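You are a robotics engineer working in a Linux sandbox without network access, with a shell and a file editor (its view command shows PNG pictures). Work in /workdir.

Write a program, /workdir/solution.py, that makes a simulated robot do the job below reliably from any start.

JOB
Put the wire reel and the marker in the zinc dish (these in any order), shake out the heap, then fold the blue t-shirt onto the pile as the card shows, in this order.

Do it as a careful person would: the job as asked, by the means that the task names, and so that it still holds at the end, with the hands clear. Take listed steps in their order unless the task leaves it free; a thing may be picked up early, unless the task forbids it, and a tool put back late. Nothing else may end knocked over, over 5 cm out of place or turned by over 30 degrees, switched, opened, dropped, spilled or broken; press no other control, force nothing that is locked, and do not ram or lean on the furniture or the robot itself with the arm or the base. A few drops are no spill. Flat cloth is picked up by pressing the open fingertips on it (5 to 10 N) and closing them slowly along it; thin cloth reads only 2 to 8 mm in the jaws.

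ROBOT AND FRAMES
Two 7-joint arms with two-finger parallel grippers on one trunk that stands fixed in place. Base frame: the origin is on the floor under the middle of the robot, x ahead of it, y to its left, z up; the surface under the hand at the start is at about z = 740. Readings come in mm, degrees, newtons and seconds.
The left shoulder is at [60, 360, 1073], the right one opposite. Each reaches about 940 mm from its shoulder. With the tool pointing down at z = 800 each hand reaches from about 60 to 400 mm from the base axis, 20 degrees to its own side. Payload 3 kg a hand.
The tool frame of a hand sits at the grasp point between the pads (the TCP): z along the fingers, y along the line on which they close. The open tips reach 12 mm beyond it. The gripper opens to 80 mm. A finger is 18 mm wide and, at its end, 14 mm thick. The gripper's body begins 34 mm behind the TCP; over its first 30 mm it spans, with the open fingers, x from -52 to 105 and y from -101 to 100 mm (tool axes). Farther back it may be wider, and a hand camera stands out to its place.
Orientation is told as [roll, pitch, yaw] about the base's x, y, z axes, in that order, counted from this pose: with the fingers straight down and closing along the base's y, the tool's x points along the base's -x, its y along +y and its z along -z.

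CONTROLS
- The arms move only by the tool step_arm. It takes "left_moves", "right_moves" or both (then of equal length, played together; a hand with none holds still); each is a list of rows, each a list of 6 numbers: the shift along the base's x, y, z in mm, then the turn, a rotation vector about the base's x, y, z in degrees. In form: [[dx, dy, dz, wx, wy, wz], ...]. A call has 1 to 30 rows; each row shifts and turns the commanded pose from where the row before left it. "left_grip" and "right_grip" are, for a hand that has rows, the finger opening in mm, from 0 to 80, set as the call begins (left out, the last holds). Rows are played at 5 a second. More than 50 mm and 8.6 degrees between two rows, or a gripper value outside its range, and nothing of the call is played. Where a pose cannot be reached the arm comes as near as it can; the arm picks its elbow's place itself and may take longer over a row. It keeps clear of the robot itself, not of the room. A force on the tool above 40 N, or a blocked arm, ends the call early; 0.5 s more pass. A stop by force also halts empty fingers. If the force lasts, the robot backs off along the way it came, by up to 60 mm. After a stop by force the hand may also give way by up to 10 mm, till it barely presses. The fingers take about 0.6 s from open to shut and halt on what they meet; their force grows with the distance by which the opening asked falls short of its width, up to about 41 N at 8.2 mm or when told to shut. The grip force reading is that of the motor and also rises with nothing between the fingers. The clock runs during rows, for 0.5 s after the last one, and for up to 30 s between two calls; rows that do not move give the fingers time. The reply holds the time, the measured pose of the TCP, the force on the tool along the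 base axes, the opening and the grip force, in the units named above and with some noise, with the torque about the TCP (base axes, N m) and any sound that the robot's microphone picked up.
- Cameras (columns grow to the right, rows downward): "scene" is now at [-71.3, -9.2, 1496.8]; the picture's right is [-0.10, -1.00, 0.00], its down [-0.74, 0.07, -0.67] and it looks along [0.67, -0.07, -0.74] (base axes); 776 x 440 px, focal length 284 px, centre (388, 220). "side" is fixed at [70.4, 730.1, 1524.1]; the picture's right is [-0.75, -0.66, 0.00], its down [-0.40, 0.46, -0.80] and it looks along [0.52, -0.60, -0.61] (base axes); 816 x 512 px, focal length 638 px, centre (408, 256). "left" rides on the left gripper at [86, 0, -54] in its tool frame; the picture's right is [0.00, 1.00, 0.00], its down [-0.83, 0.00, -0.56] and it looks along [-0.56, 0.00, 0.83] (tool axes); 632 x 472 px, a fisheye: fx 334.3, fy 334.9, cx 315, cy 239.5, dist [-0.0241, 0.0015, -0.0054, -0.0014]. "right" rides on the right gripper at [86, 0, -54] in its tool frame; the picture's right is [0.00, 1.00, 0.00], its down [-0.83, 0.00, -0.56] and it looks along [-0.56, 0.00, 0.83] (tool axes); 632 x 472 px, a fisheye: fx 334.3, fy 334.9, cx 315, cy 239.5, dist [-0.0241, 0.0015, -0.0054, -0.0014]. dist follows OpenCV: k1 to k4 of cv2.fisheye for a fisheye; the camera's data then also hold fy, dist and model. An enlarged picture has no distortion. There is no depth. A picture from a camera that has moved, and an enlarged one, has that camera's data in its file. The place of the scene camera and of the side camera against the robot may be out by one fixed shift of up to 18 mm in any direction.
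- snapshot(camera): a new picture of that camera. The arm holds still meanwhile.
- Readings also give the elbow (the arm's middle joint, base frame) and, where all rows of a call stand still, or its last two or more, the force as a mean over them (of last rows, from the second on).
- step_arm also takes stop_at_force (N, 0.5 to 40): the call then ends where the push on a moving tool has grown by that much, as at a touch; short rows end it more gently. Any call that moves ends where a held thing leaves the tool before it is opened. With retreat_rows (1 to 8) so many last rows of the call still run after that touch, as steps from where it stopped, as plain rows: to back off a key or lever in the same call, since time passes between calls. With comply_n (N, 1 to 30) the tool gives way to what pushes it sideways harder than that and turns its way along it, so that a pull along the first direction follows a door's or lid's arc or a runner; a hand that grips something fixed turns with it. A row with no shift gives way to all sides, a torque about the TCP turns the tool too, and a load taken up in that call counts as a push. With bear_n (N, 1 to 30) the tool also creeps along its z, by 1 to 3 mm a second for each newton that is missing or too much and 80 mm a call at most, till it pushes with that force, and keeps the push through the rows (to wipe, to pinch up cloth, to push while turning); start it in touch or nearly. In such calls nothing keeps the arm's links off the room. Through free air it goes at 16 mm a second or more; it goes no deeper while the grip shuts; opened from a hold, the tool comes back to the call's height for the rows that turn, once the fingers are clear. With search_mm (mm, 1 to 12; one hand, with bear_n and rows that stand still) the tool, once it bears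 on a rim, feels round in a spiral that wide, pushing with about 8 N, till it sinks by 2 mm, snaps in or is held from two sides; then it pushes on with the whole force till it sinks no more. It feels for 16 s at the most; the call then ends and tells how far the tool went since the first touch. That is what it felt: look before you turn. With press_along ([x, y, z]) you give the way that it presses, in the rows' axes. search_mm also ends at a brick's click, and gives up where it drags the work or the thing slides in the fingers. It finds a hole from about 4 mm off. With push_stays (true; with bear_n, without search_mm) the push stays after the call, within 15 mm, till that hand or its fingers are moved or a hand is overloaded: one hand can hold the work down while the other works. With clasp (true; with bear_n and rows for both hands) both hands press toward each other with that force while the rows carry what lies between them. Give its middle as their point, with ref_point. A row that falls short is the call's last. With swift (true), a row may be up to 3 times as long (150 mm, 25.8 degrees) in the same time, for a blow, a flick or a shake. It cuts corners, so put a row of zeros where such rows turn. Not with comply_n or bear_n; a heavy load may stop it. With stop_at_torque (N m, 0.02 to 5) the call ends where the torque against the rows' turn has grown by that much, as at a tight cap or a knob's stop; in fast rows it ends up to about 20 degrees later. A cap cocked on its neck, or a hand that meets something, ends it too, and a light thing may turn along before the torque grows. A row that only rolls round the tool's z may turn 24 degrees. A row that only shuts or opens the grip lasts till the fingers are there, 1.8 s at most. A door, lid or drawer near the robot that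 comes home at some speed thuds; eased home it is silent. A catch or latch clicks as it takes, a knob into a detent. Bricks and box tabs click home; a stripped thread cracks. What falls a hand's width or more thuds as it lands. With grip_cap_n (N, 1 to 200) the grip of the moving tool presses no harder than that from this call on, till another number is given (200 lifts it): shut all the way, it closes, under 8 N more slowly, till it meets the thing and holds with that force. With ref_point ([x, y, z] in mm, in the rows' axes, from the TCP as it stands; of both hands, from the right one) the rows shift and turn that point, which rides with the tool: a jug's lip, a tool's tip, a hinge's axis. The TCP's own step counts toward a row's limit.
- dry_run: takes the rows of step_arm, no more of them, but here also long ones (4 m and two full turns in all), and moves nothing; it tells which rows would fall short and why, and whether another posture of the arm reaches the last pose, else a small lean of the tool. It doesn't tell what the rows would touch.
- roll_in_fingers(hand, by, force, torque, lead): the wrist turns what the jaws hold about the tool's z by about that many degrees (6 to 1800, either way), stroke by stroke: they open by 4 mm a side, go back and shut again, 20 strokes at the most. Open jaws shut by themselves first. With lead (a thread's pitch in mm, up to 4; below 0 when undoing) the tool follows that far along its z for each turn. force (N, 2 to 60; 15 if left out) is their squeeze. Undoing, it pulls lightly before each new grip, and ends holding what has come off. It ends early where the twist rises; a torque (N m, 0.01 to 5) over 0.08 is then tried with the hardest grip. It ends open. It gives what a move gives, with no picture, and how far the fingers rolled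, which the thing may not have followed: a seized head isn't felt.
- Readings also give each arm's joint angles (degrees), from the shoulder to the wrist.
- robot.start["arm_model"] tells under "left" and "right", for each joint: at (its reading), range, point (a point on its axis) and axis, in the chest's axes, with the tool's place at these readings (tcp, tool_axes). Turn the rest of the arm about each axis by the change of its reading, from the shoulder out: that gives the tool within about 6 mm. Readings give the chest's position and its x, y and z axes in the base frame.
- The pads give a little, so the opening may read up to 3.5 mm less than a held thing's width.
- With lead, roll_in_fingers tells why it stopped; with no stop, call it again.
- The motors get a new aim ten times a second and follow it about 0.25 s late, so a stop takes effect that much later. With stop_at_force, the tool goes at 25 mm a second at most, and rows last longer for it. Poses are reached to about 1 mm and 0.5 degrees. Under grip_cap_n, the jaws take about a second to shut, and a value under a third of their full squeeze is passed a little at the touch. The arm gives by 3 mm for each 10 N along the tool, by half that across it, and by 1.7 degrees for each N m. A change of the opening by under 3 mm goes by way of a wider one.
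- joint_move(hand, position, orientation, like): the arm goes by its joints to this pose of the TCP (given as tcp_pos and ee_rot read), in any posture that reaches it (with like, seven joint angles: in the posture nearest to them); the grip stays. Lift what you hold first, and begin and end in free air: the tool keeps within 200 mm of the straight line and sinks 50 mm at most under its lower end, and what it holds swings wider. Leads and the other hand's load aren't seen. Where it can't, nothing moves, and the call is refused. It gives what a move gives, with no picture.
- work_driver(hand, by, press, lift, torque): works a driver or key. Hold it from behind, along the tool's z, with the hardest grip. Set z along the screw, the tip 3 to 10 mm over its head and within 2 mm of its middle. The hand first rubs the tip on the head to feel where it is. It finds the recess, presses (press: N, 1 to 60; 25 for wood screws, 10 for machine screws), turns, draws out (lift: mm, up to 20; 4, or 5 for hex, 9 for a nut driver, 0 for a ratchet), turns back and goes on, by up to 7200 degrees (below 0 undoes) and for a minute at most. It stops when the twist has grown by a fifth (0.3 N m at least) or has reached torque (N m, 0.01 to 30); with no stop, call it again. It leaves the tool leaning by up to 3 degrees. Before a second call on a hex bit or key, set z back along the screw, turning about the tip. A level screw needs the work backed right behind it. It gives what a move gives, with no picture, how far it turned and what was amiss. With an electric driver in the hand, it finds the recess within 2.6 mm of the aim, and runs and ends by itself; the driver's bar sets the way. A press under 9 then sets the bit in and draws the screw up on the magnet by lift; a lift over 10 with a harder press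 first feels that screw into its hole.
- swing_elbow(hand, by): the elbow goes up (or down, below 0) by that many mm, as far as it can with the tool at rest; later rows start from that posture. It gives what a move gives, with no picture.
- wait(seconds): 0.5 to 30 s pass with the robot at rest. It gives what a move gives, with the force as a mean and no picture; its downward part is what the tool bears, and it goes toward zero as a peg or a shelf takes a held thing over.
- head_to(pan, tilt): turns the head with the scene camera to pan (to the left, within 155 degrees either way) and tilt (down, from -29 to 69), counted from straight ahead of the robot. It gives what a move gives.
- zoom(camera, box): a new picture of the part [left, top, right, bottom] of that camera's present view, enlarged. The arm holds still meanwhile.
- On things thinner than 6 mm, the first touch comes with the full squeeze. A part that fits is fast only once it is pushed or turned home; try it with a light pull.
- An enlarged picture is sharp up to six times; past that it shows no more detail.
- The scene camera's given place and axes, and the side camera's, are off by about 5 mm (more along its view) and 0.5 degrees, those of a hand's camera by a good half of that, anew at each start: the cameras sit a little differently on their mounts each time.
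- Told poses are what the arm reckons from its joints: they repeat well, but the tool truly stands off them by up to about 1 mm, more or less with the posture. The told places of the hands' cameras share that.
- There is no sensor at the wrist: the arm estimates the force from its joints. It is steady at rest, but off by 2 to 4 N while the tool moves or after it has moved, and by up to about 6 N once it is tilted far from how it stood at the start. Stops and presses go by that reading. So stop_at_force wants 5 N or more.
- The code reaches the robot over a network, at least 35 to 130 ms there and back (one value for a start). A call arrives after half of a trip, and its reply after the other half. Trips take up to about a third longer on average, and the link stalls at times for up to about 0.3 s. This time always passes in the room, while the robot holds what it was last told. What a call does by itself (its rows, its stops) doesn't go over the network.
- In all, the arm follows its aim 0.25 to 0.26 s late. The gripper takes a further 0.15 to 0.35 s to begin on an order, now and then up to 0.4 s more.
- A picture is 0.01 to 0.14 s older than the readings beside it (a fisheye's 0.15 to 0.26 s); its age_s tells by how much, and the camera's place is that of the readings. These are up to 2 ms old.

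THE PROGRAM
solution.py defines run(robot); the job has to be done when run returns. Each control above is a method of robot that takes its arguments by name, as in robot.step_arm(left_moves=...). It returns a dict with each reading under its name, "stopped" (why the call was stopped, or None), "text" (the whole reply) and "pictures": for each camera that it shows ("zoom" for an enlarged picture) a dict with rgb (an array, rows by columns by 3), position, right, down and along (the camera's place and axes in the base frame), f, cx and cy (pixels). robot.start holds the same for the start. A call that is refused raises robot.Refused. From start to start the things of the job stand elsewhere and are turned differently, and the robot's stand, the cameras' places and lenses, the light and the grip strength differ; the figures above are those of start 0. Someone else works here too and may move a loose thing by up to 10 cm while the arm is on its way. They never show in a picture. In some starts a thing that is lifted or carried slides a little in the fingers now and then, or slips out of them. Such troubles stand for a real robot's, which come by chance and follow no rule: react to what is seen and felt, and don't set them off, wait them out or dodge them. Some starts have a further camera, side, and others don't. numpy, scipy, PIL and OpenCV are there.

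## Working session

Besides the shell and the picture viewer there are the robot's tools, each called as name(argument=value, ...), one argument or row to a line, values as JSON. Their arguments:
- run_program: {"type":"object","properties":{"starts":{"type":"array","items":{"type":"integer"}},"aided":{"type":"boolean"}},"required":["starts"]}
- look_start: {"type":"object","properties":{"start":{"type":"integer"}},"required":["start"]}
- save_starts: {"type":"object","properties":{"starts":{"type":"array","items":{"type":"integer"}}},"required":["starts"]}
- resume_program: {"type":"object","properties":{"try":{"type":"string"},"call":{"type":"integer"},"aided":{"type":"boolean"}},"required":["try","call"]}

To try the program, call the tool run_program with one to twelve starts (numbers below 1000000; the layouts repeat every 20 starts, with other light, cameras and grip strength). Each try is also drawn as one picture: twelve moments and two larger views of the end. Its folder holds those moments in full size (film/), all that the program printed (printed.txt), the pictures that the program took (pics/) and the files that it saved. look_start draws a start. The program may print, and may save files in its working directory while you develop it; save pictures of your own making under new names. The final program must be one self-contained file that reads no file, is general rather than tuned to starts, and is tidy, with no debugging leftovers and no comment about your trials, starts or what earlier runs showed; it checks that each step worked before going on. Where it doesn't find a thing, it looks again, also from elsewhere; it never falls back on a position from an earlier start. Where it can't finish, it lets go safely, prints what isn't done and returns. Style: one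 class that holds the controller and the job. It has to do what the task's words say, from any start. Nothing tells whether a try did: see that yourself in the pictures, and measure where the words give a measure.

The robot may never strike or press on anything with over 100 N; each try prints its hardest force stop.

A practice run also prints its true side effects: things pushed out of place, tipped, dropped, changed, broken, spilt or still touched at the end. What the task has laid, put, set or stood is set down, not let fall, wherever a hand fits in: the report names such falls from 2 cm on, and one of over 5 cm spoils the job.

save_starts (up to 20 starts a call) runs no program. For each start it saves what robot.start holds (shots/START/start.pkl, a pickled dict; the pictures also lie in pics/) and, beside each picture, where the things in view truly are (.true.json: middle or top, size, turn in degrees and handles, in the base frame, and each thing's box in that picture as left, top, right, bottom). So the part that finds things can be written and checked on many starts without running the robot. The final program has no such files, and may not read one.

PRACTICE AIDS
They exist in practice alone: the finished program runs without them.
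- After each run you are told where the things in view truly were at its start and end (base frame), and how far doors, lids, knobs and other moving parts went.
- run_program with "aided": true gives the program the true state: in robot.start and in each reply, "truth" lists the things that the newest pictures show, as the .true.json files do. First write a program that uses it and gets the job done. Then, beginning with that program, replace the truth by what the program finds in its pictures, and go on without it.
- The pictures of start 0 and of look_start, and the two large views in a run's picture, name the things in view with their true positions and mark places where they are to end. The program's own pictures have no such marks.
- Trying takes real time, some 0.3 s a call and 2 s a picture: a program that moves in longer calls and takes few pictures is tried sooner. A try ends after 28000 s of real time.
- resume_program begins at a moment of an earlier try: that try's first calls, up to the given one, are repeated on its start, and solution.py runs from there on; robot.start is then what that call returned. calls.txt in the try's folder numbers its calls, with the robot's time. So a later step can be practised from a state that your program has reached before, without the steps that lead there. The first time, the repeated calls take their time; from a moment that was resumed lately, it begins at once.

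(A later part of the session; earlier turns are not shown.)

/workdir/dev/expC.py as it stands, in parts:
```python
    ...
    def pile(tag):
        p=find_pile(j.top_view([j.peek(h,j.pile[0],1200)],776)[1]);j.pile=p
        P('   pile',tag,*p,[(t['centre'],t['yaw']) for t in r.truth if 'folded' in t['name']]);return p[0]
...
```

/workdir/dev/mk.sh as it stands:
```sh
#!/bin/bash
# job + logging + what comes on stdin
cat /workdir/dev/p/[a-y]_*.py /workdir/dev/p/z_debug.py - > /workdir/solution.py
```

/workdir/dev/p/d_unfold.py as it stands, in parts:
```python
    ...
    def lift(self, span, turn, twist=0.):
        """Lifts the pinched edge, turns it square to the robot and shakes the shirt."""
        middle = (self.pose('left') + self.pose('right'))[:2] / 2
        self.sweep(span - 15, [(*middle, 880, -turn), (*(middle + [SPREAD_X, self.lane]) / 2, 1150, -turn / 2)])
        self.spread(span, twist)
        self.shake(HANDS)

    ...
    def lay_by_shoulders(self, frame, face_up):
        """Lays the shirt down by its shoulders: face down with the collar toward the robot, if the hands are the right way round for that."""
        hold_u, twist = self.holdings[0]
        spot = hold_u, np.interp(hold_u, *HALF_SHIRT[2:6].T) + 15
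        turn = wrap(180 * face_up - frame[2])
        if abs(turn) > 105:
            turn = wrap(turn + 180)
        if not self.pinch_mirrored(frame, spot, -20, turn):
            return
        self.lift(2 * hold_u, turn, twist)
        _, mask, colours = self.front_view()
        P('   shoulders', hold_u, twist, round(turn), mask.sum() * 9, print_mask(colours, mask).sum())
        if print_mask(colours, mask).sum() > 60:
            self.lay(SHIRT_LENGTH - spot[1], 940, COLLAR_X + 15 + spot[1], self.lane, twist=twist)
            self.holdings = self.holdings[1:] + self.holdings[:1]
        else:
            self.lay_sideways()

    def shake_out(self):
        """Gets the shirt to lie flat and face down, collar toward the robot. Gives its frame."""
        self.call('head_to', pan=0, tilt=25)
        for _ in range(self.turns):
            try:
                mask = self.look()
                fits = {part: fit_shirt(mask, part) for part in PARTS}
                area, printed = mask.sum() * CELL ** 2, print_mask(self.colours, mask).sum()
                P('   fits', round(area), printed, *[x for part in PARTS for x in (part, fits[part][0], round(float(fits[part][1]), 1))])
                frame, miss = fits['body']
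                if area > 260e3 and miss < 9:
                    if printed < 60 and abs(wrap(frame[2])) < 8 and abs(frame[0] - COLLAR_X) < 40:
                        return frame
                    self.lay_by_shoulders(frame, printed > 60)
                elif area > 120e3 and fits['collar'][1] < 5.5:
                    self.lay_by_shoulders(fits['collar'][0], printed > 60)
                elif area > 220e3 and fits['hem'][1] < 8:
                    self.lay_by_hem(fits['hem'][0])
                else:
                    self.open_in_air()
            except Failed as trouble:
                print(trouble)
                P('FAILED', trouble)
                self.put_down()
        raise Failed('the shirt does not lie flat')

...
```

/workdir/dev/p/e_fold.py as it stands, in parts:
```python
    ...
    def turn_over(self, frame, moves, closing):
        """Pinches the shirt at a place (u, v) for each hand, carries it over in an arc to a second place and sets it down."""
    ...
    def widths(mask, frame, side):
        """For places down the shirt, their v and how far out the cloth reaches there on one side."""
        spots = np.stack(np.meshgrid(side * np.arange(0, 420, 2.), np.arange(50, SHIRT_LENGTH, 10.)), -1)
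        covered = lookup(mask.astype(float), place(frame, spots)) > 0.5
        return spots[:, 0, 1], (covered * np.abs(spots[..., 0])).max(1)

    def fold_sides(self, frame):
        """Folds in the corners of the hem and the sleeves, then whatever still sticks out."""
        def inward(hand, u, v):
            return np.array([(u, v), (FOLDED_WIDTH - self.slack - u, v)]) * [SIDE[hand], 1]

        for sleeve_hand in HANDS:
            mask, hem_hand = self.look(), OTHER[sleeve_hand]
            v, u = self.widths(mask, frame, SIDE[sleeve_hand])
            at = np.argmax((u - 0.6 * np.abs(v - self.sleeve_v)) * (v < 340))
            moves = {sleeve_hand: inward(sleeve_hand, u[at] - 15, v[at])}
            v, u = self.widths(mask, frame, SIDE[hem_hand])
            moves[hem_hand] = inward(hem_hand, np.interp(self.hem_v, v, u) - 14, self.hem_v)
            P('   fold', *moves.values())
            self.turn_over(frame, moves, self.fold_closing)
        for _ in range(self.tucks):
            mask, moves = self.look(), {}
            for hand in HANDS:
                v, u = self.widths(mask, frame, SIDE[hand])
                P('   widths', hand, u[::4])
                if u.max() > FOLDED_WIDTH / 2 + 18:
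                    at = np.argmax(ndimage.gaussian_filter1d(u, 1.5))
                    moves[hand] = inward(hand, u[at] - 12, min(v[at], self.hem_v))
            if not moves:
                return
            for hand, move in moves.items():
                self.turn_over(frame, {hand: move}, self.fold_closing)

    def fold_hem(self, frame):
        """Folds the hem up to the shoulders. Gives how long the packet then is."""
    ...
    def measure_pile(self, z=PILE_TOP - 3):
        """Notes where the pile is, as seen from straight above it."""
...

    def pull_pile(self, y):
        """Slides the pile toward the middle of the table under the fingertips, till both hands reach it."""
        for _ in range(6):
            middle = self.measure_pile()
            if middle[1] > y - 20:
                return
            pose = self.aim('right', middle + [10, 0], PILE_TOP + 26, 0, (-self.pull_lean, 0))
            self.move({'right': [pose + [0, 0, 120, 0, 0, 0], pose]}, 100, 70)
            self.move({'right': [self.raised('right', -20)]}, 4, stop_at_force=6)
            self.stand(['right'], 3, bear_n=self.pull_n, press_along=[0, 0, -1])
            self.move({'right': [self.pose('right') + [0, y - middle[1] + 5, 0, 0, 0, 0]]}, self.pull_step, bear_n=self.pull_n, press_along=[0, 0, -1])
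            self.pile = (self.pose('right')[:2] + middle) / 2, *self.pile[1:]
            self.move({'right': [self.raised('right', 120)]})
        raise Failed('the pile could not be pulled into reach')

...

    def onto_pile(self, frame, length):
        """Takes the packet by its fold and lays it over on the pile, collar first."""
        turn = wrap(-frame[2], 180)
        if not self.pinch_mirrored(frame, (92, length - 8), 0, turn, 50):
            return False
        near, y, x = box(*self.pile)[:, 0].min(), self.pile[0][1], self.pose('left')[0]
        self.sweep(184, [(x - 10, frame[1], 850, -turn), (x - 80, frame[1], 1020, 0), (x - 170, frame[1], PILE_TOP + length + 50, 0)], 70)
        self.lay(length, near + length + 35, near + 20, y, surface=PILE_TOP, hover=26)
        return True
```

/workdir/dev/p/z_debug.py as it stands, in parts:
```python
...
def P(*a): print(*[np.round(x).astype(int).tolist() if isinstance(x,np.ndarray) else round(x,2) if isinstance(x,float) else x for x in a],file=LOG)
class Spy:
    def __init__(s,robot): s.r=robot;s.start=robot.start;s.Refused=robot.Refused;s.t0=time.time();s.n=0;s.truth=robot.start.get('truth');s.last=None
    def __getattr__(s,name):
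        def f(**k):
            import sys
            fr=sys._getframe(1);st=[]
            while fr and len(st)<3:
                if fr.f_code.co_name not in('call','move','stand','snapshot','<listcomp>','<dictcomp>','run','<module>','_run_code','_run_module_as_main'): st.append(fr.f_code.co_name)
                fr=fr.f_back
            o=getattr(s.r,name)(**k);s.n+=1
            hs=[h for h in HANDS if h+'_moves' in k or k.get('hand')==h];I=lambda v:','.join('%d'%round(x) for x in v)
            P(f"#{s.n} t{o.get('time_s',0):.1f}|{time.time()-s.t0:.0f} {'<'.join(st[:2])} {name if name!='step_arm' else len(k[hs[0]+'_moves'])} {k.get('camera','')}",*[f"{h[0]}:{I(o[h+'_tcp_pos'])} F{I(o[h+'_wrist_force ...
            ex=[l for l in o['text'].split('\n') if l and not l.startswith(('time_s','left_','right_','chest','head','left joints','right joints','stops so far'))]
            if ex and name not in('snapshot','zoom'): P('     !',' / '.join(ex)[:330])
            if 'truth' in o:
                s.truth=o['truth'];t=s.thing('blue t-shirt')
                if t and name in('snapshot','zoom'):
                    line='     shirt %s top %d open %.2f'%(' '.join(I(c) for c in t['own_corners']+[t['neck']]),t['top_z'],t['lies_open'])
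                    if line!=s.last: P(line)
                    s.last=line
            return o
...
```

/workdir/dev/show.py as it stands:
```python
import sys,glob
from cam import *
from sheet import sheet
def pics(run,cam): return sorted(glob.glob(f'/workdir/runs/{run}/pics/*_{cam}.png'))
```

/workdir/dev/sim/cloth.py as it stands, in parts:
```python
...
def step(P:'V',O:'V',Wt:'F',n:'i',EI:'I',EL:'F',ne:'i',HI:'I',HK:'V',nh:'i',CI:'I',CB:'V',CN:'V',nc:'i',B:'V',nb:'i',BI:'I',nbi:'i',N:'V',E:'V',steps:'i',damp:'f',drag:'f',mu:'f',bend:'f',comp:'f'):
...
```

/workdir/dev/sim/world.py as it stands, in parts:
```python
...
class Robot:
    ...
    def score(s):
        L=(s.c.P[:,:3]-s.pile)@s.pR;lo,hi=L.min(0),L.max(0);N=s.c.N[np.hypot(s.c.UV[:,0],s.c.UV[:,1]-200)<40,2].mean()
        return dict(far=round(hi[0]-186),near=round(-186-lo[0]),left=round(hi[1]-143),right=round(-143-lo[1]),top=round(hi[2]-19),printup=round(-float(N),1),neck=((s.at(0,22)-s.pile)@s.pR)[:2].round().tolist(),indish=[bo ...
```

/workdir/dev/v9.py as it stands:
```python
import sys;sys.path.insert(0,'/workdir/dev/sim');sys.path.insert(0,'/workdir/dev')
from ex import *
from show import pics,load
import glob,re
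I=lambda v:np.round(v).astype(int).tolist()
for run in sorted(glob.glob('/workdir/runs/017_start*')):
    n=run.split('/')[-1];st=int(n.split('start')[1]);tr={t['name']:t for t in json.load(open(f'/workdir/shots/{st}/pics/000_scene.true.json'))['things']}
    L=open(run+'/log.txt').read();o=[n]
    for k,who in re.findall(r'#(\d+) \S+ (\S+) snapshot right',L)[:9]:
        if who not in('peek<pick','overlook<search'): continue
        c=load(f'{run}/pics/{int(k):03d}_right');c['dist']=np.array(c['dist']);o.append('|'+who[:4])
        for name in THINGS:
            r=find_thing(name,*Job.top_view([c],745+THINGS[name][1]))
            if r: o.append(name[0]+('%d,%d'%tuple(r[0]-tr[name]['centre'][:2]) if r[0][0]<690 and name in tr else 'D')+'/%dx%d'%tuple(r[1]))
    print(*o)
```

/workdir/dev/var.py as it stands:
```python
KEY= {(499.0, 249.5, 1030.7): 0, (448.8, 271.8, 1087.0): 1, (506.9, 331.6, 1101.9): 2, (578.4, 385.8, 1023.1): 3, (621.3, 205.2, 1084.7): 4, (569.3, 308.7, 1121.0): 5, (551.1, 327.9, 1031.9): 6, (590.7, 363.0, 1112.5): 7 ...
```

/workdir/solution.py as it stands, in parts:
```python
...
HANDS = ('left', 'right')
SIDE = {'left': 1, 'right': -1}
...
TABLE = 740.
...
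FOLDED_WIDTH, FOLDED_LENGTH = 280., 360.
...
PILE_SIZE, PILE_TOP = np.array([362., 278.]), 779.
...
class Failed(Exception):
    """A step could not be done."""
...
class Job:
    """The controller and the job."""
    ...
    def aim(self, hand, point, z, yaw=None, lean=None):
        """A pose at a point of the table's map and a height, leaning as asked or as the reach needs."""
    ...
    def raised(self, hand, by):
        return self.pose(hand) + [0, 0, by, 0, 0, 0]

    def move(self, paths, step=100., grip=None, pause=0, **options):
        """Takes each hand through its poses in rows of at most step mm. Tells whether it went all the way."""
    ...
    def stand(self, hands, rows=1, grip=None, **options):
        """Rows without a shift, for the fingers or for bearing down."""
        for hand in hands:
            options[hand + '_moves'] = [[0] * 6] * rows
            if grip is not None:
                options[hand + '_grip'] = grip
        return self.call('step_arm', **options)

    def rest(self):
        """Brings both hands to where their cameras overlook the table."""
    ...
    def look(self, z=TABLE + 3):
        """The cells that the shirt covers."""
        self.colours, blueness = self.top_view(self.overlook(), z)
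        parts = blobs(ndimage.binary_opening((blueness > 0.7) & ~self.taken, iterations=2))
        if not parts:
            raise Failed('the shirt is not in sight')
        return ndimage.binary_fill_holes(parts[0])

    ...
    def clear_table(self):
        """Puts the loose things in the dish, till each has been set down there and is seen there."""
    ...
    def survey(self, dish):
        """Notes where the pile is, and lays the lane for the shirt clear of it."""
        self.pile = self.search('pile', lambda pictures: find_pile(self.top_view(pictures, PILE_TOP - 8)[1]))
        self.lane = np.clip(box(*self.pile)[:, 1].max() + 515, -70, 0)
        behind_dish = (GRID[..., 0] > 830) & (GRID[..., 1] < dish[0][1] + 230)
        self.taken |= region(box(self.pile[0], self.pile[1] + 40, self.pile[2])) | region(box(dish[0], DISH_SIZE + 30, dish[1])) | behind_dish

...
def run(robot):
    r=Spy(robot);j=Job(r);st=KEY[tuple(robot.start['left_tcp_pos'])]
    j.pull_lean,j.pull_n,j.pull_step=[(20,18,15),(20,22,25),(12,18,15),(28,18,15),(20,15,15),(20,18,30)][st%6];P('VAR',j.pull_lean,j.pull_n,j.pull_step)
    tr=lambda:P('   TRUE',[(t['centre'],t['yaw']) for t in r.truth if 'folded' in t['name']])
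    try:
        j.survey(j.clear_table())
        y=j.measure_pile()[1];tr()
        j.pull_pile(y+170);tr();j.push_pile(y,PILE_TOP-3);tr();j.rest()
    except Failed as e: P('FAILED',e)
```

```bash
cd /workdir/dev; sed -i "s/for k,who in re.findall(r'#(\\\\d+) \\\\S+ (\\\\S+) snapshot right',L)\[:9\]:/for k,who in zip(pics(n,'right')[1:],re.findall(r'#\\\\d+ \\\\S+ (\\\\S+) snapshot right',L)[:9]):/; s/c=load(f'{run}\/pics\/{int(k):03d}_right')/c=load(k)/" v9.py; python3 v9.py | cut -c1-230
```

```text
017_start0 |over w2,-1/53x46 m1,0/109x25 |over w2,0/54x47 m1,0/109x25 |peek w4,0/52x47 |over wD/58x39 m1,0/109x25 |peek m0,1/108x18 |over wD/56x39 mD/105x24
017_start1 |over w-4,-5/48x45 m-7,-2/105x24 |over w-5,-5/47x46 m-7,-1/105x23 |peek w-4,0/49x46 |over wD/55x39 m-7,-3/108x23 |peek m-2,-3/104x17 |over wD/51x39 mD/101x21
017_start10 |over w0,-6/63x46 m-3,-6/111x24 |over w0,-6/62x47 m-4,-8/106x24 |peek w0,0/52x48 |over wD/63x41 m-7,-6/110x24 |peek m0,-2/105x18 |over wD/57x41 mD/101x21
017_start15 |over w-15,-17/52x43 m-11,-10/107x21 |over w-15,-13/50x43 m-12,-9/106x21 |peek w-2,-3/48x46 |over w-18,-20/52x42 m-13,-13/107x22 |peek w-3,-3/47x47 |over w-13,-14/51x42 m-10,-11/107x22
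017_start17 |over w-3,5/55x47 m-7,3/108x23 |over w-4,5/58x46 m-7,4/110x23 |peek w0,0/50x47 |over wD/44x22 m-8,4/111x22 |peek wD/42x18 |over wD/43x22 m-6,3/109x23 |peek m-1,-2/106x18 |over wD/44x21 mD/103x22
017_start18 |over w-3,-4/55x47 m-3,-2/111x24 |over w-3,-1/53x49 m-3,-1/109x24 |peek w0,1/52x47 |over wD/52x42 m-3,-2/110x24 |peek m0,-2/106x17 |over wD/52x41 mD/105x21
017_start2 |over w-9,0/58x47 m-9,3/110x24 |over w-9,-1/58x46 m-8,3/110x25 |peek w-4,3/51x45 |over wD/52x40 m-8,3/110x24 |peek m-5,-3/104x17 |over wD/53x40 mD/105x22
017_start3 |over w-3,7/58x49 m-5,2/112x24 |over w-3,7/63x48 m-4,1/112x23 |peek w-1,2/53x50 |over wD/60x40 m-6,3/111x24 |peek m-2,-4/110x18 |over wD/57x40 mD/103x22
017_start4 |over w-9,0/54x48 m-9,-1/109x23 |over w-9,0/54x48 m-9,0/109x22 |peek w-3,0/52x47 |over wD/61x40 m-9,1/110x24 |peek m0,-4/108x18 |over wD/54x41 mD/106x22
017_start5 |over w-3,0/59x48 m-4,-1/110x23 |over w-5,0/58x50 m-6,0/107x23 |peek w0,0/53x49 |over wD/60x40 m-5,-1/107x22 |peek m0,0/110x18 |over wD/52x41 mD/104x21
017_start7 |over w0,-5/57x46 m-1,-2/105x22 |over w0,-5/58x46 m0,-4/106x23 |peek w1,-3/51x47 |over wD/55x40 m-1,-3/105x23 |peek m4,-3/107x17 |over wD/60x40 mD/101x22
017_start8 |over w1,-6/51x45 m-1,-2/111x25 |over w0,-5/52x45 m-1,-2/111x25 |peek w4,-1/48x47 |over wD/59x40 m0,-2/111x25 |peek m3,1/103x17 |over wD/58x40 mD/104x23
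```

```bash
cd /workdir/dev; python3 - <<'E'
s=open('p/e_fold.py').read()
a=s.index("        for sleeve_hand in HANDS:");b=s.index("        for _ in range(self.tucks)")
s=s[:a]+'''        for step in self.script:
            mask, moves = self.look(), {}
            for hand, at_v in step.items():
                v, u = self.widths(mask, frame, SIDE[hand])
                at = np.argmax((u - 0.6 * np.abs(v - at_v)) * (v < 340)) if at_v < 300 else np.abs(v - at_v).argmin()
                if u[at] > FOLDED_WIDTH / 2 + 18:
                    moves[hand] = inward(hand, u[at] - 14, v[at])
            P('   fold', *moves.values())
            if moves:
                self.turn_over(frame, moves, self.fold_closing)
'''+s[b:]
a=s.index("    def pull_pile");b=s.index("    def onto_pile")
s=s[:a]+'''    def shove(self, y, **options):
        """Moves the right hand across to y against the pile, going on where the pile's rocking stops it."""
        for _ in range(8):
            if self.move({'right': [self.pose('right') + [0, y - self.pose('right')[1], 0, 0, 0, 0]]}, 10, **options):
                return
            if options:
                self.stand(['right'], 4, **options)

    def pull_pile(self, y):
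        """Slides the pile toward the middle of the table under the fingertips, till both hands reach it."""
        for _ in range(6):
            middle = self.measure_pile()
            if middle[1] > y - 25:
                return
            pose = self.aim('right', middle + [10, 0], PILE_TOP + 24, 0, (-20, 0))
            self.move({'right': [pose + [0, 0, 120, 0, 0, 0], pose]}, 100, 70)
            self.stand(['right'], 8, bear_n=18, press_along=[0, 0, -1])
            self.shove(y + 8, bear_n=18, press_along=[0, 0, -1])
            self.pile = (self.pose('right')[:2] + middle) / 2, *self.pile[1:]
            self.move({'right': [self.raised('right', 120)]})
        raise Failed('the pile could not be pulled into reach')

    def push_pile(self, y, z):
        """Pushes the pile back to its place by its side."""
        for _ in range(6):
            middle = self.measure_pile(z)
            if middle[1] < y + 15:
                return
            pose = self.aim('right', middle + [10, PILE_SIZE[1] / 2 + 38], TABLE + 16, 90, (0, -30))
            self.move({'right': [pose + [0, 0, 190, 0, 0, 0], pose + [0, 0, 30, 0, 0, 0]]}, 100, 78)
            self.move({'right': [pose]}, 15)
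            self.shove(pose[1] + y - middle[1] - 17)
            self.pile = middle + [0, min(0, self.pose('right')[1] - pose[1] + 20)], *self.pile[1:]
            self.move({'right': [self.pose('right') + [0, 30, up, 0, 0, 0] for up in (0, 150)]})
        raise Failed('the pile is not back in its place')

'''+s[b:]
open('p/e_fold.py','w').write(s)
s=open('p/d_unfold.py').read()
s=s.replace("self.lift(2 * hold_u, turn, twist)","self.lift(2 * hold_u - 6, turn, twist)").replace("fits['collar'][1] < 5.5","fits['collar'][1] < 4.6").replace("area > 260e3 and miss < 9","area > 240e3 and miss < 11")
open('p/d_unfold.py','w').write(s)
s=open('p/z_debug.py').read()
s=s.replace("            o=getattr(s.r,name)(**k)","            if time.time()-s.t0>s.cap: raise TimeoutError\n            o=getattr(s.r,name)(**k)").replace("s.last=None\n","s.last=None;s.cap=4200\n",1)
open('p/z_debug.py','w').write(s)
E
cat > expE.py <<'E'
def setup(j,k):
    j.first=HANDS[k%2];j.rounds=4;j.turns=8;j.fold_opening=36;j.slack=6;j.hem_v=640;j.tucks=1
    j.holdings=[[(200,0)],[(170,0)],[(215,0)],[(140,0)],[(250,0)],[(200,25)]][(k+k//6)%6]
    j.fold_closing=(0,90)[k//2%2]
    j.script=[[dict(left=230,right=640),dict(left=640,right=230)],[dict(left=470),dict(right=470),dict(left=230,right=640),dict(left=640,right=230)],[dict(left=640),dict(left=230),dict(right=230),dict(right=640)]][k%3]
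    P('VAR',j.first,j.holdings,j.fold_closing,j.script)
def run(robot):
    r=Spy(robot);j=Job(r);st=KEY[tuple(robot.start['left_tcp_pos'])]
    setup(j,[1,7,15,17,0,8,2,3,5,10,18,4].index(st))
    try:
        j.survey(j.clear_table())
        F=j.shake_out();P('FLAT',F)
        j.fold_sides(F);L=j.fold_hem(F);r.cap+=600
        y=j.measure_pile()[1];j.pull_pile(j.lane-370 if j.lane>-30 else -410)
        j.onto_pile(F,L);j.look();j.push_pile(y,795);j.rest()
    except Failed as e: P('FAILED',e)
    except TimeoutError: P('TIMEOUT')
E
cat > sim/run1.py <<'E'
# runs /workdir/solution.py on the stand-in
import sys,os;sys.path.insert(0,'/workdir/dev/sim');from world import *
st=int(sys.argv[1]);os.makedirs(f'/tmp/r{st}',exist_ok=True);os.chdir(f'/tmp/r{st}');g={'__name__':'x'};exec(compile(open('/workdir/solution.py').read(),'/workdir/solution.py','exec'),g)
r=Robot(st,aided=True,c=18)
if 'KEY' in g: g['KEY'][tuple(r.start['left_tcp_pos'])]=st
g['run'](r);print(st,r.t,r.notes,r.score())
E
(cat var.py; echo; cat expE.py) | ./mk.sh; cd sim; export OMP_NUM_THREADS=1; (python3 run1.py 1 > /tmp/o1 2>&1 & python3 run1.py 10 > /tmp/o2 2>&1; wait); cat /tmp/o1 /tmp/o2; grep -hv '^#\|shirt \|thing' /tmp/r1/log.txt /tmp/r10/log.txt | cut -c1-150
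```

```text
1 464.35200000020234 ['set wire reel fall -3', 'set marker fall -4'] {'far': -90, 'near': 45, 'left': 581, 'right': -581, 'top': -9, 'printup': -1.0, 'neck': [-108.0, 590.0], 'indish': [True, True]}
10 223.52640000005061 ['set wire reel fall -4', 'set marker fall -4'] {'far': -111, 'near': 52, 'left': 591, 'right': -577, 'top': -10, 'printup': -1.0, 'neck': [-68.0, 544.0], 'indish': [True, True]}
VAR left [(200, 0)] 0 [{'left': 230, 'right': 640}, {'left': 640, 'right': 230}]
   fits 30369 0 collar [414, -24, -41] 15.2 hem [374, 567, -91] 18.6 body [426, 566, -96] 21.6
   lowest 1098.14 [646, -12, 1115] 1.06
   lowest 885.0 [604, -53, 927] 1.18
   sag 35.0 676.6 680.21
   diagonal 686.58 135261
   lowest 959.86 [592, -34, 942] 0.32
   sag 32.0 661.1 664.19
   diagonal 671.11 127062
   lowest 935.75 [608, 29, 935] 0.5
   sag 62.0 667.9 679.31
   sag 56.0 679.4 688.57
   diagonal 677.98 153936
   fits 160075 0 collar [431, 248, 222] 5.2 hem [30, 307, -53] 8.2 body [44, 316, -55] 12.2
   lowest 1214.7 [583, 30, 1225] 0.5
   lowest 935.67 [652, 76, 912] 1.48
   sag 77.0 696.2 713.03
   sag 59.0 713.0 722.7
   diagonal 706.27 134829
   lowest 885.0 [592, 6, 904] 0.24
   sag 68.0 698.2 711.32
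   sag 53.0 711.2 719.06
   diagonal 708.11 101979
   lowest 935.95 [610, 23, 930] 0.31
   sag 45.5 672.2 678.33
   diagonal 682.25 129987
   fits 137719 0 collar [454, -224, 138] 5.8 hem [-42, -254, 43] 11.5 body [-14, -284, 43] 15.1
   lowest 1266.07 [615, 54, 1268] 2.27
   lowest 1152.33 [612, -54, 1161] 1.02
   lowest 885.0 [582, -4, 893] 9.78
   sag 68.0 708.9 721.83
   sag 53.0 721.9 729.64
   diagonal 718.97 201501
   fits 211962 0 collar [618, 262, 224] 1.6 hem [982, 103, -181] 9.6 body [982, 95, -182] 13.9
   shoulders 200 0 -44 267309 0
   fits 212038 688 collar [512, 149, -90] 0.7 hem [278, 324, -65] 8.9 body [279, 325, -65] 14.2
   shoulders 200 0 -90 286947 458
   fits 285269 0 collar [272, 97, -4] 8.2 hem [191, 16, -2] 3.5 body [191, 14, -2] 6.3
FLAT [191, 14, -2]
   fold [[240, 230], [34, 230]] [[-224, 640], [-50, 640]]
   fold [[182, 640], [92, 640]] [[-328, 270], [54, 270]]
   widths left [0, 114, 118, 122, 134, 120, 114, 118, 124, 126, 128, 140, 154, 160, 164, 166]
   widths right [0, 0, 122, 124, 126, 130, 128, 130, 128, 128, 126, 124, 122, 120, 120, 116]
   packet 665.37 [-140, 51] [141, 329]
   pile [445, -569] [356, 283] 2.12
   pile [445, -569] [356, 282] 2.01
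   pile [446, -569] [357, 282] 2.05
   pile [445, -569] [357, 282] 2.34
   pile [446, -569] [356, 282] 2.11
   pile [445, -569] [357, 282] 2.16
   pile [446, -569] [356, 282] 2.12
FAILED the pile could not be pulled into reach
VAR right [(250, 0)] 0 [{'left': 230, 'right': 640}, {'left': 640, 'right': 230}]
   fits 32231 0 collar [501, 77, -94] 14.1 hem [376, -617, 87] 17.6 body [-992, -670, -431] 25.0
   lowest 1023.5 [586, 24, 1047] 8.77
   lowest 885.0 [541, 36, 909] 0.4
   sag 29.0 696.3 698.71
   diagonal 706.36 188658
   fits 209862 194 collar [629, -210, 142] 0.8 hem [978, -115, -181] 9.6 body [979, -55, -180] 14.0
   shoulders 250 0 38 272493 259
   fits 280006 0 collar [301, -177, 6] 7.2 hem [193, 0, 0] 3.5 body [193, 0, 0] 6.0
FLAT [193, 0, 0]
   fold [[276, 230], [-2, 230]] [[-228, 640], [-46, 640]]
   fold [[146, 640], [128, 640]] [[-322, 260], [48, 260]]
   widths left [0, 0, 90, 144, 152, 146, 144, 144, 146, 146, 148, 146, 148, 148, 150, 156]
   widths right [0, 0, 114, 114, 114, 118, 120, 120, 122, 122, 122, 122, 116, 110, 112, 108]
   packet 665.27 [-126, 52] [161, 334]
   pile [460, -563] [359, 283] 1.15
   pile [460, -563] [360, 284] 1.11
   pile [460, -564] [358, 284] 1.1
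   pile [460, -564] [358, 284] 1.08
   pile [460, -564] [358, 283] 1.12
   pile [460, -564] [358, 284] 1.17
   pile [460, -564] [358, 283] 1.06
FAILED the pile could not be pulled into reach
```

```bash
cd /workdir/dev; python3 - <<'E'
s=open('expE.py').read()
a=s.index("    j.script=");b=s.index("    P('VAR'")
s=s[:a]+"    j.script=[[dict(left=640),dict(right=640),dict(left=230),dict(right=230)],[dict(left=640),dict(right=640,left=200),dict(right=200)],[dict(left=230,right=640),dict(left=640,right=230)]][k%3]\n"+s[b:]
open('expE.py','w').write(s)
E
(cat var.py; echo; cat expE.py) | ./mk.sh; python3 -c "import ast;ast.parse(open('/workdir/solution.py').read())"
```

```text
(no output)
```

run_program(
  starts=[1,7,15,17,0,8,2,3,5,10,18,4],
  aided=true,
)

```text
start 1: the program ran to its end; ended at 403 s after 259 calls; force stops 0; side effects: work shirt is still touched; picture: runs/018_start1/film.png
truly, at the start (base frame, mm): wire reel middle [412.0, 139.0, 754.0], turned 101.0 degrees; odds dish top [763.0, -525.0, 744.0], turned -90.0 degrees; marker middle [460.0, -288.0, 749.0], turned 57.0 degrees; blue t-shirt middle [496.0, -53.0, 784.0], its own corners (two of the hem, then the upper outer ends) [[503.0, -147.0, 743.0], [477.0, -43.0, 742.0], [621.0, -134.0, 752.0], [436.0, -122.0, 741.0]], the middle of its top edge [527.0, 56.0, 744.0], 12% lying open; red towel middle [677.0, 470.0, 760.0], its own corners [[639.0, 465.0, 741.0], [599.0, 400.0, 762.0], [626.0, 426.0, 772.0], [707.0, 592.0, 741.0]], 25% lying open
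truly, at the end (base frame, mm): wire reel middle [777.0, -529.0, 758.0], turned 101.0 degrees; odds dish top [754.0, -524.0, 744.0], turned -90.0 degrees; marker middle [719.0, -533.0, 753.0], turned -88.0 degrees; blue t-shirt middle [620.0, -1.0, 1317.0], its own corners (two of the hem, then the upper outer ends) [[602.0, -73.0, 1029.0], [628.0, -19.0, 1029.0], [713.0, 16.0, 1339.0], [530.0, 41.0, 1304.0]], the middle of its top edge [617.0, 61.0, 1487.0], 8% lying open
the lowest point of the shirt could not be grasped
the lowest point of the shirt could not be grasped
the shirt slipped out or the hand met something

start 7: the program ran to its end; ended at 340 s after 230 calls; force stops 0; side effects: work shirt is still touched; picture: runs/018_start7/film.png
truly, at the start (base frame, mm): wire reel middle [416.0, 174.0, 754.0], turned 64.0 degrees; odds dish top [763.0, -525.0, 744.0], turned -90.0 degrees; marker middle [474.0, -283.0, 749.0], turned 51.0 degrees; blue t-shirt middle [496.0, -53.0, 784.0], its own corners (two of the hem, then the upper outer ends) [[503.0, -147.0, 743.0], [477.0, -43.0, 742.0], [621.0, -134.0, 752.0], [436.0, -122.0, 741.0]], the middle of its top edge [527.0, 56.0, 744.0], 12% lying open; red towel middle [677.0, 470.0, 760.0], its own corners [[639.0, 465.0, 741.0], [599.0, 400.0, 762.0], [626.0, 426.0, 772.0], [707.0, 592.0, 741.0]], 25% lying open; bent rod middle [625.0, 632.0, 762.0], turned -88.0 degrees
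truly, at the end (base frame, mm): wire reel middle [787.0, -530.0, 758.0], turned 61.0 degrees; odds dish top [758.0, -525.0, 744.0], turned -89.0 degrees; marker middle [733.0, -530.0, 753.0], turned -89.0 degrees; blue t-shirt middle [519.0, 44.0, 1297.0], its own corners (two of the hem, then the upper outer ends) [[518.0, -371.0, 1431.0], [519.0, -94.0, 1077.0], [544.0, 358.0, 1409.0], [500.0, 12.0, 1046.0]], the middle of its top edge [509.0, 291.0, 1312.0], 16% lying open

start 15: the program ran to its end; ended at 300 s after 201 calls; force stops 0; side effects: none; picture: runs/018_start15/film.png
truly, at the start (base frame, mm): wire reel middle [453.0, 192.0, 754.0], turned 119.0 degrees; odds dish top [763.0, -525.0, 744.0], turned -90.0 degrees; marker middle [376.0, -295.0, 749.0], turned 79.0 degrees; blue t-shirt middle [496.0, -53.0, 784.0], its own corners (two of the hem, then the upper outer ends) [[503.0, -147.0, 743.0], [477.0, -43.0, 742.0], [621.0, -133.0, 752.0], [436.0, -122.0, 741.0]], the middle of its top edge [527.0, 56.0, 744.0], 12% lying open; red towel middle [677.0, 470.0, 760.0], its own corners [[638.0, 465.0, 741.0], [599.0, 400.0, 762.0], [626.0, 427.0, 772.0], [707.0, 593.0, 741.0]], 25% lying open
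truly, at the end (base frame, mm): wire reel middle [793.0, -530.0, 758.0], turned 117.0 degrees; odds dish top [763.0, -525.0, 744.0], turned -90.0 degrees; marker middle [733.0, -536.0, 753.0], turned -90.0 degrees; blue t-shirt middle [519.0, 20.0, 747.0], its own corners (two of the hem, then the upper outer ends) [[886.0, 217.0, 742.0], [820.0, -247.0, 742.0], [336.0, -233.0, 784.0], [393.0, 312.0, 743.0]], the middle of its top edge [408.0, 48.0, 746.0], 75% lying open; wing nut middle [426.0, 639.0, 759.0], turned -50.0 degrees; clamp strap middle [503.0, 639.0, 756.0], turned 2.0 degrees; red towel middle [677.0, 470.0, 760.0], its own corners [[638.0, 465.0, 741.0], [599.0, 400.0, 762.0], [626.0, 427.0, 772.0], [707.0, 593.0, 741.0]], 25% lying open

start 17: the program ran to its end; ended at 220 s after 147 calls; force stops 0; side effects: none; picture: runs/018_start17/film.png
truly, at the start (base frame, mm): wire reel middle [447.0, 187.0, 754.0], turned 108.0 degrees; odds dish top [763.0, -525.0, 744.0], turned -90.0 degrees; marker middle [446.0, -284.0, 749.0], turned 93.0 degrees; blue t-shirt middle [496.0, -53.0, 784.0], its own corners (two of the hem, then the upper outer ends) [[503.0, -147.0, 743.0], [477.0, -43.0, 742.0], [621.0, -133.0, 752.0], [436.0, -122.0, 741.0]], the middle of its top edge [527.0, 56.0, 744.0], 12% lying open; red towel middle [677.0, 470.0, 760.0], its own corners [[638.0, 465.0, 741.0], [599.0, 400.0, 762.0], [626.0, 427.0, 772.0], [707.0, 593.0, 741.0]], 25% lying open
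truly, at the end (base frame, mm): wire reel middle [791.0, -525.0, 758.0], turned 106.0 degrees; odds dish top [764.0, -525.0, 744.0], turned -90.0 degrees; marker middle [734.0, -524.0, 753.0], turned -90.0 degrees; blue t-shirt middle [451.0, 21.0, 745.0], its own corners (two of the hem, then the upper outer ends) [[319.0, -396.0, 743.0], [600.0, -82.0, 746.0], [296.0, 387.0, 745.0], [761.0, -79.0, 743.0]], the middle of its top edge [581.0, 248.0, 742.0], 62% lying open; red towel middle [677.0, 470.0, 760.0], its own corners [[638.0, 465.0, 741.0], [599.0, 400.0, 762.0], [626.0, 427.0, 772.0], [707.0, 593.0, 741.0]], 25% lying open; wing nut middle [426.0, 639.0, 759.0], turned -50.0 degrees; clamp strap middle [503.0, 639.0, 756.0], turned 2.0 degrees; bent rod middle [624.0, 632.0, 762.0], turned -88.0 degrees; wing nut middle [426.0, 714.0, 759.0], turned -70.0 degrees; clamp strap middle [503.0, 714.0, 756.0], turned -3.0 degrees; rod board middle [551.0, 714.0, 749.0], turned -90.0 degrees

start 0: the program ran to its end; ended at 337 s after 214 calls; force stops 0; side effects: none; picture: runs/018_start0/film.png
truly, at the start (base frame, mm): wire reel middle [384.0, 66.0, 754.0], turned 73.0 degrees; odds dish top [763.0, -625.0, 744.0], turned -90.0 degrees; marker middle [492.0, -398.0, 749.0], turned 52.0 degrees; blue t-shirt middle [496.0, -153.0, 784.0], its own corners (two of the hem, then the upper outer ends) [[503.0, -247.0, 743.0], [477.0, -143.0, 742.0], [621.0, -234.0, 752.0], [436.0, -222.0, 741.0]], the middle of its top edge [527.0, -44.0, 744.0], 12% lying open; red towel middle [677.0, 370.0, 760.0], its own corners [[639.0, 365.0, 741.0], [599.0, 300.0, 762.0], [626.0, 326.0, 772.0], [707.0, 492.0, 741.0]], 25% lying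 open; clamp strap middle [503.0, 539.0, 756.0], turned 2.0 degrees; wing nut middle [426.0, 539.0, 759.0], turned -50.0 degrees; bent rod middle [625.0, 532.0, 762.0], turned -88.0 degrees
truly, at the end (base frame, mm): wire reel middle [785.0, -626.0, 758.0], turned 72.0 degrees; odds dish top [763.0, -625.0, 744.0], turned -90.0 degrees; marker middle [732.0, -622.0, 753.0], turned -91.0 degrees; blue t-shirt middle [413.0, -58.0, 748.0], its own corners (two of the hem, then the upper outer ends) [[277.0, 360.0, 742.0], [640.0, 190.0, 742.0], [538.0, -353.0, 741.0], [549.0, -84.0, 741.0]], the middle of its top edge [308.0, -348.0, 742.0], 56% lying open; wing nut middle [426.0, 539.0, 759.0], turned -50.0 degrees; clamp strap middle [503.0, 539.0, 756.0], turned 2.0 degrees; wing nut middle [426.0, 614.0, 759.0], turned -70.0 degrees; clamp strap middle [503.0, 614.0, 756.0], turned -3.0 degrees; red towel middle [677.0, 370.0, 760.0], its own corners [[639.0, 365.0, 741.0], [598.0, 301.0, 760.0], [626.0, 326.0, 771.0], [707.0, 493.0, 741.0]], 25% lying open; folded blue t-shirt middle [472.0, -676.0, 769.0], turned -89.0 degrees; folded blue t-shirt middle [489.0, -671.0, 749.0], turned -91.0 degrees; bent rod middle [625.0, 532.0, 762.0], turned -88.0 degrees; rod board middle [551.0, 614.0, 749.0], turned -90.0 degrees; clamp strap middle [503.0, 689.0, 756.0], turned 4.0 degrees
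the shirt slipped out or the hand met something

start 8: the program ran to its end; ended at 356 s after 241 calls; force stops 2, the hardest at 40 N; side effects: work shirt is still touched; picture: runs/018_start8/film.png
truly, at the start (base frame, mm): wire reel middle [414.0, 55.0, 754.0], turned 66.0 degrees; odds dish top [763.0, -625.0, 744.0], turned -90.0 degrees; marker middle [478.0, -376.0, 749.0], turned 88.0 degrees; blue t-shirt middle [496.0, -153.0, 784.0], its own corners (two of the hem, then the upper outer ends) [[503.0, -247.0, 743.0], [477.0, -143.0, 742.0], [621.0, -234.0, 752.0], [436.0, -222.0, 741.0]], the middle of its top edge [527.0, -44.0, 744.0], 12% lying open; red towel middle [677.0, 370.0, 760.0], its own corners [[639.0, 365.0, 741.0], [599.0, 300.0, 762.0], [626.0, 326.0, 772.0], [707.0, 492.0, 741.0]], 25% lying open
truly, at the end (base frame, mm): wire reel middle [786.0, -632.0, 758.0], turned 60.0 degrees; odds dish top [759.0, -625.0, 744.0], turned -90.0 degrees; marker middle [730.0, -629.0, 753.0], turned -90.0 degrees; blue t-shirt middle [634.0, -33.0, 1381.0], its own corners (two of the hem, then the upper outer ends) [[649.0, -30.0, 1007.0], [579.0, -46.0, 1069.0], [572.0, -24.0, 1412.0], [578.0, -79.0, 1350.0]], the middle of its top edge [624.0, -15.0, 1619.0], 6% lying open
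the shirt slipped out or the hand met something

start 2: the program ran to its end; ended at 367 s after 224 calls; force stops 0; side effects: work shirt is still touched; picture: runs/018_start2/film.png
truly, at the start (base frame, mm): wire reel middle [415.0, 139.0, 754.0], turned 75.0 degrees; odds dish top [763.0, -525.0, 744.0], turned -90.0 degrees; marker middle [479.0, -296.0, 749.0], turned 60.0 degrees; blue t-shirt middle [541.0, -36.0, 784.0], its own corners (two of the hem, then the upper outer ends) [[533.0, 57.0, 743.0], [559.0, -47.0, 742.0], [415.0, 44.0, 752.0], [600.0, 32.0, 741.0]], the middle of its top edge [509.0, -146.0, 744.0], 12% lying open; red towel middle [677.0, 470.0, 760.0], its own corners [[638.0, 465.0, 741.0], [599.0, 400.0, 762.0], [626.0, 427.0, 772.0], [707.0, 593.0, 741.0]], 25% lying open
truly, at the end (base frame, mm): wire reel middle [790.0, -527.0, 758.0], turned 78.0 degrees; odds dish top [763.0, -525.0, 744.0], turned -90.0 degrees; marker middle [731.0, -529.0, 753.0], turned -90.0 degrees; blue t-shirt middle [609.0, 6.0, 1382.0], its own corners (two of the hem, then the upper outer ends) [[634.0, 41.0, 1314.0], [670.0, 49.0, 1517.0], [577.0, 0.0, 1162.0], [557.0, 44.0, 1176.0]], the middle of its top edge [620.0, 17.0, 1210.0], 7% lying open
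the lowest point of the shirt could not be grasped

start 3: the program ran to its end; ended at 347 s after 242 calls; force stops 0; side effects: work shirt is still touched; picture: runs/018_start3/film.png
truly, at the start (base frame, mm): wire reel middle [459.0, 185.0, 754.0], turned 94.0 degrees; odds dish top [763.0, -525.0, 744.0], turned -90.0 degrees; marker middle [465.0, -300.0, 749.0], turned 72.0 degrees; blue t-shirt middle [541.0, -36.0, 784.0], its own corners (two of the hem, then the upper outer ends) [[533.0, 57.0, 743.0], [559.0, -47.0, 742.0], [415.0, 44.0, 752.0], [600.0, 32.0, 741.0]], the middle of its top edge [509.0, -146.0, 744.0], 12% lying open; red towel middle [677.0, 470.0, 760.0], its own corners [[638.0, 465.0, 741.0], [599.0, 400.0, 762.0], [626.0, 427.0, 772.0], [707.0, 593.0, 741.0]], 25% lying open; bent rod middle [624.0, 632.0, 762.0], turned -88.0 degrees; clamp strap middle [503.0, 639.0, 756.0], turned 2.0 degrees; wing nut middle [426.0, 639.0, 759.0], turned -50.0 degrees; bent rod middle [624.0, 714.0, 762.0], turned -92.0 degrees; clamp strap middle [503.0, 714.0, 756.0], turned -3.0 degrees; rod board middle [551.0, 714.0, 749.0], turned -90.0 degrees; wing nut middle [426.0, 714.0, 759.0], turned -70.0 degrees
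truly, at the end (base frame, mm): wire reel middle [790.0, -524.0, 758.0], turned 97.0 degrees; odds dish top [763.0, -525.0, 744.0], turned -90.0 degrees; marker middle [732.0, -527.0, 753.0], turned -90.0 degrees; blue t-shirt middle [541.0, 1.0, 747.0], its own corners (two of the hem, then the upper outer ends) [[881.0, 251.0, 753.0], [884.0, -203.0, 742.0], [347.0, -220.0, 741.0], [423.0, 188.0, 773.0]], the middle of its top edge [312.0, -3.0, 781.0], 83% lying open; folded blue t-shirt middle [490.0, -571.0, 749.0], turned -91.0 degrees; folded blue t-shirt middle [472.0, -576.0, 769.0], turned -89.0 degrees; wing nut middle [426.0, 639.0, 759.0], turned -50.0 degrees; red towel middle [677.0, 470.0, 760.0], its own corners [[638.0, 465.0, 741.0], [599.0, 400.0, 762.0], [626.0, 427.0, 772.0], [707.0, 593.0, 741.0]], 25% lying open
the lowest point of the shirt could not be grasped

start 5: the program ran to its end; ended at 190 s after 127 calls; force stops 0; side effects: none; picture: runs/018_start5/film.png
truly, at the start (base frame, mm): wire reel middle [431.0, 153.0, 754.0], turned 69.0 degrees; odds dish top [763.0, -525.0, 744.0], turned -90.0 degrees; marker middle [397.0, -280.0, 749.0], turned 59.0 degrees; blue t-shirt middle [541.0, -36.0, 784.0], its own corners (two of the hem, then the upper outer ends) [[533.0, 57.0, 743.0], [559.0, -47.0, 742.0], [415.0, 44.0, 752.0], [600.0, 32.0, 741.0]], the middle of its top edge [509.0, -146.0, 744.0], 12% lying open; red towel middle [677.0, 470.0, 760.0], its own corners [[638.0, 465.0, 741.0], [599.0, 400.0, 762.0], [626.0, 427.0, 772.0], [707.0, 593.0, 741.0]], 25% lying open
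truly, at the end (base frame, mm): wire reel middle [787.0, -528.0, 758.0], turned 63.0 degrees; odds dish top [763.0, -525.0, 744.0], turned -90.0 degrees; marker middle [731.0, -528.0, 753.0], turned -90.0 degrees; blue t-shirt middle [478.0, -18.0, 745.0], its own corners (two of the hem, then the upper outer ends) [[607.0, 65.0, 746.0], [297.0, 359.0, 764.0], [777.0, 143.0, 746.0], [336.0, -385.0, 752.0]], the middle of its top edge [664.0, -215.0, 742.0], 67% lying open; folded blue t-shirt middle [480.0, -565.0, 749.0], turned -91.0 degrees; folded blue t-shirt middle [463.0, -571.0, 769.0], turned -88.0 degrees; zinc dish middle [763.0, -525.0, 753.0], turned -90.0 degrees; folding card middle [938.0, -525.0, 873.0], turned -90.0 degrees

start 10: the program ran to its end; ended at 278 s after 174 calls; force stops 1, the hardest at 40 N; side effects: none; picture: runs/018_start10/film.png
truly, at the start (base frame, mm): wire reel middle [439.0, 192.0, 754.0], turned 117.0 degrees; odds dish top [763.0, -525.0, 744.0], turned -90.0 degrees; marker middle [451.0, -275.0, 749.0], turned 87.0 degrees; blue t-shirt middle [541.0, -36.0, 784.0], its own corners (two of the hem, then the upper outer ends) [[533.0, 57.0, 743.0], [559.0, -47.0, 742.0], [415.0, 44.0, 752.0], [600.0, 32.0, 741.0]], the middle of its top edge [509.0, -146.0, 744.0], 12% lying open; red towel middle [677.0, 470.0, 760.0], its own corners [[638.0, 465.0, 741.0], [599.0, 400.0, 762.0], [626.0, 427.0, 772.0], [707.0, 593.0, 741.0]], 25% lying open
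truly, at the end (base frame, mm): wire reel middle [792.0, -530.0, 758.0], turned 112.0 degrees; odds dish top [763.0, -525.0, 744.0], turned -90.0 degrees; marker middle [734.0, -530.0, 753.0], turned -90.0 degrees; blue t-shirt middle [545.0, -20.0, 752.0], its own corners (two of the hem, then the upper outer ends) [[824.0, 196.0, 742.0], [830.0, -254.0, 742.0], [413.0, 5.0, 783.0], [427.0, -2.0, 758.0]], the middle of its top edge [419.0, -11.0, 745.0], 48% lying open

start 18: the program ran to its end; ended at 334 s after 223 calls; force stops 0; side effects: work shirt is still touched; picture: runs/018_start18/film.png
truly, at the start (base frame, mm): wire reel middle [386.0, 72.0, 754.0], turned 49.0 degrees; odds dish top [763.0, -625.0, 744.0], turned -90.0 degrees; marker middle [469.0, -391.0, 749.0], turned 72.0 degrees; blue t-shirt middle [541.0, -136.0, 784.0], its own corners (two of the hem, then the upper outer ends) [[533.0, -43.0, 743.0], [559.0, -147.0, 742.0], [415.0, -56.0, 752.0], [600.0, -68.0, 741.0]], the middle of its top edge [509.0, -246.0, 744.0], 12% lying open; red towel middle [677.0, 370.0, 760.0], its own corners [[638.0, 365.0, 741.0], [599.0, 300.0, 762.0], [626.0, 327.0, 772.0], [707.0, 493.0, 741.0]], 25% lying open
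truly, at the end (base frame, mm): wire reel middle [786.0, -627.0, 758.0], turned 41.0 degrees; odds dish top [763.0, -625.0, 744.0], turned -90.0 degrees; marker middle [730.0, -627.0, 753.0], turned -90.0 degrees; blue t-shirt middle [537.0, -6.0, 746.0], its own corners (two of the hem, then the upper outer ends) [[864.0, 224.0, 744.0], [798.0, -205.0, 741.0], [324.0, -254.0, 741.0], [419.0, 255.0, 741.0]], the middle of its top edge [299.0, -6.0, 743.0], 83% lying open; wing nut middle [426.0, 539.0, 759.0], turned -50.0 degrees; clamp strap middle [503.0, 539.0, 756.0], turned 2.0 degrees; red towel middle [677.0, 370.0, 759.0], its own corners [[638.0, 365.0, 741.0], [599.0, 301.0, 749.0], [626.0, 328.0, 763.0], [707.0, 493.0, 741.0]], 25% lying open; wing nut middle [426.0, 614.0, 759.0], turned -70.0 degrees
the shirt slipped out or the hand met something

start 4: the program ran to its end; ended at 330 s after 215 calls; force stops 0; side effects: work shirt is still touched; picture: runs/018_start4/film.png
truly, at the start (base frame, mm): wire reel middle [457.0, -33.0, 754.0], turned 98.0 degrees; odds dish top [763.0, -725.0, 744.0], turned -90.0 degrees; marker middle [430.0, -502.0, 749.0], turned 76.0 degrees; blue t-shirt middle [496.0, -253.0, 784.0], its own corners (two of the hem, then the upper outer ends) [[503.0, -347.0, 743.0], [477.0, -243.0, 742.0], [621.0, -334.0, 752.0], [436.0, -322.0, 741.0]], the middle of its top edge [527.0, -144.0, 744.0], 12% lying open; red towel middle [677.0, 270.0, 760.0], its own corners [[639.0, 265.0, 741.0], [599.0, 200.0, 762.0], [626.0, 226.0, 772.0], [707.0, 392.0, 741.0]], 25% lying open; bent rod middle [625.0, 432.0, 762.0], turned -88.0 degrees; clamp strap middle [503.0, 439.0, 756.0], turned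 2.0 degrees; bent rod middle [625.0, 514.0, 762.0], turned -92.0 degrees; wing nut middle [426.0, 439.0, 759.0], turned -50.0 degrees
truly, at the end (base frame, mm): wire reel middle [791.0, -734.0, 758.0], turned 86.0 degrees; odds dish top [763.0, -725.0, 744.0], turned -90.0 degrees; marker middle [729.0, -730.0, 753.0], turned -91.0 degrees; blue t-shirt middle [579.0, -165.0, 1168.0], its own corners (two of the hem, then the upper outer ends) [[651.0, -118.0, 1001.0], [550.0, 1.0, 1321.0], [569.0, -13.0, 1303.0], [624.0, -215.0, 1079.0]], the middle of its top edge [588.0, -118.0, 1020.0], 12% lying open
```

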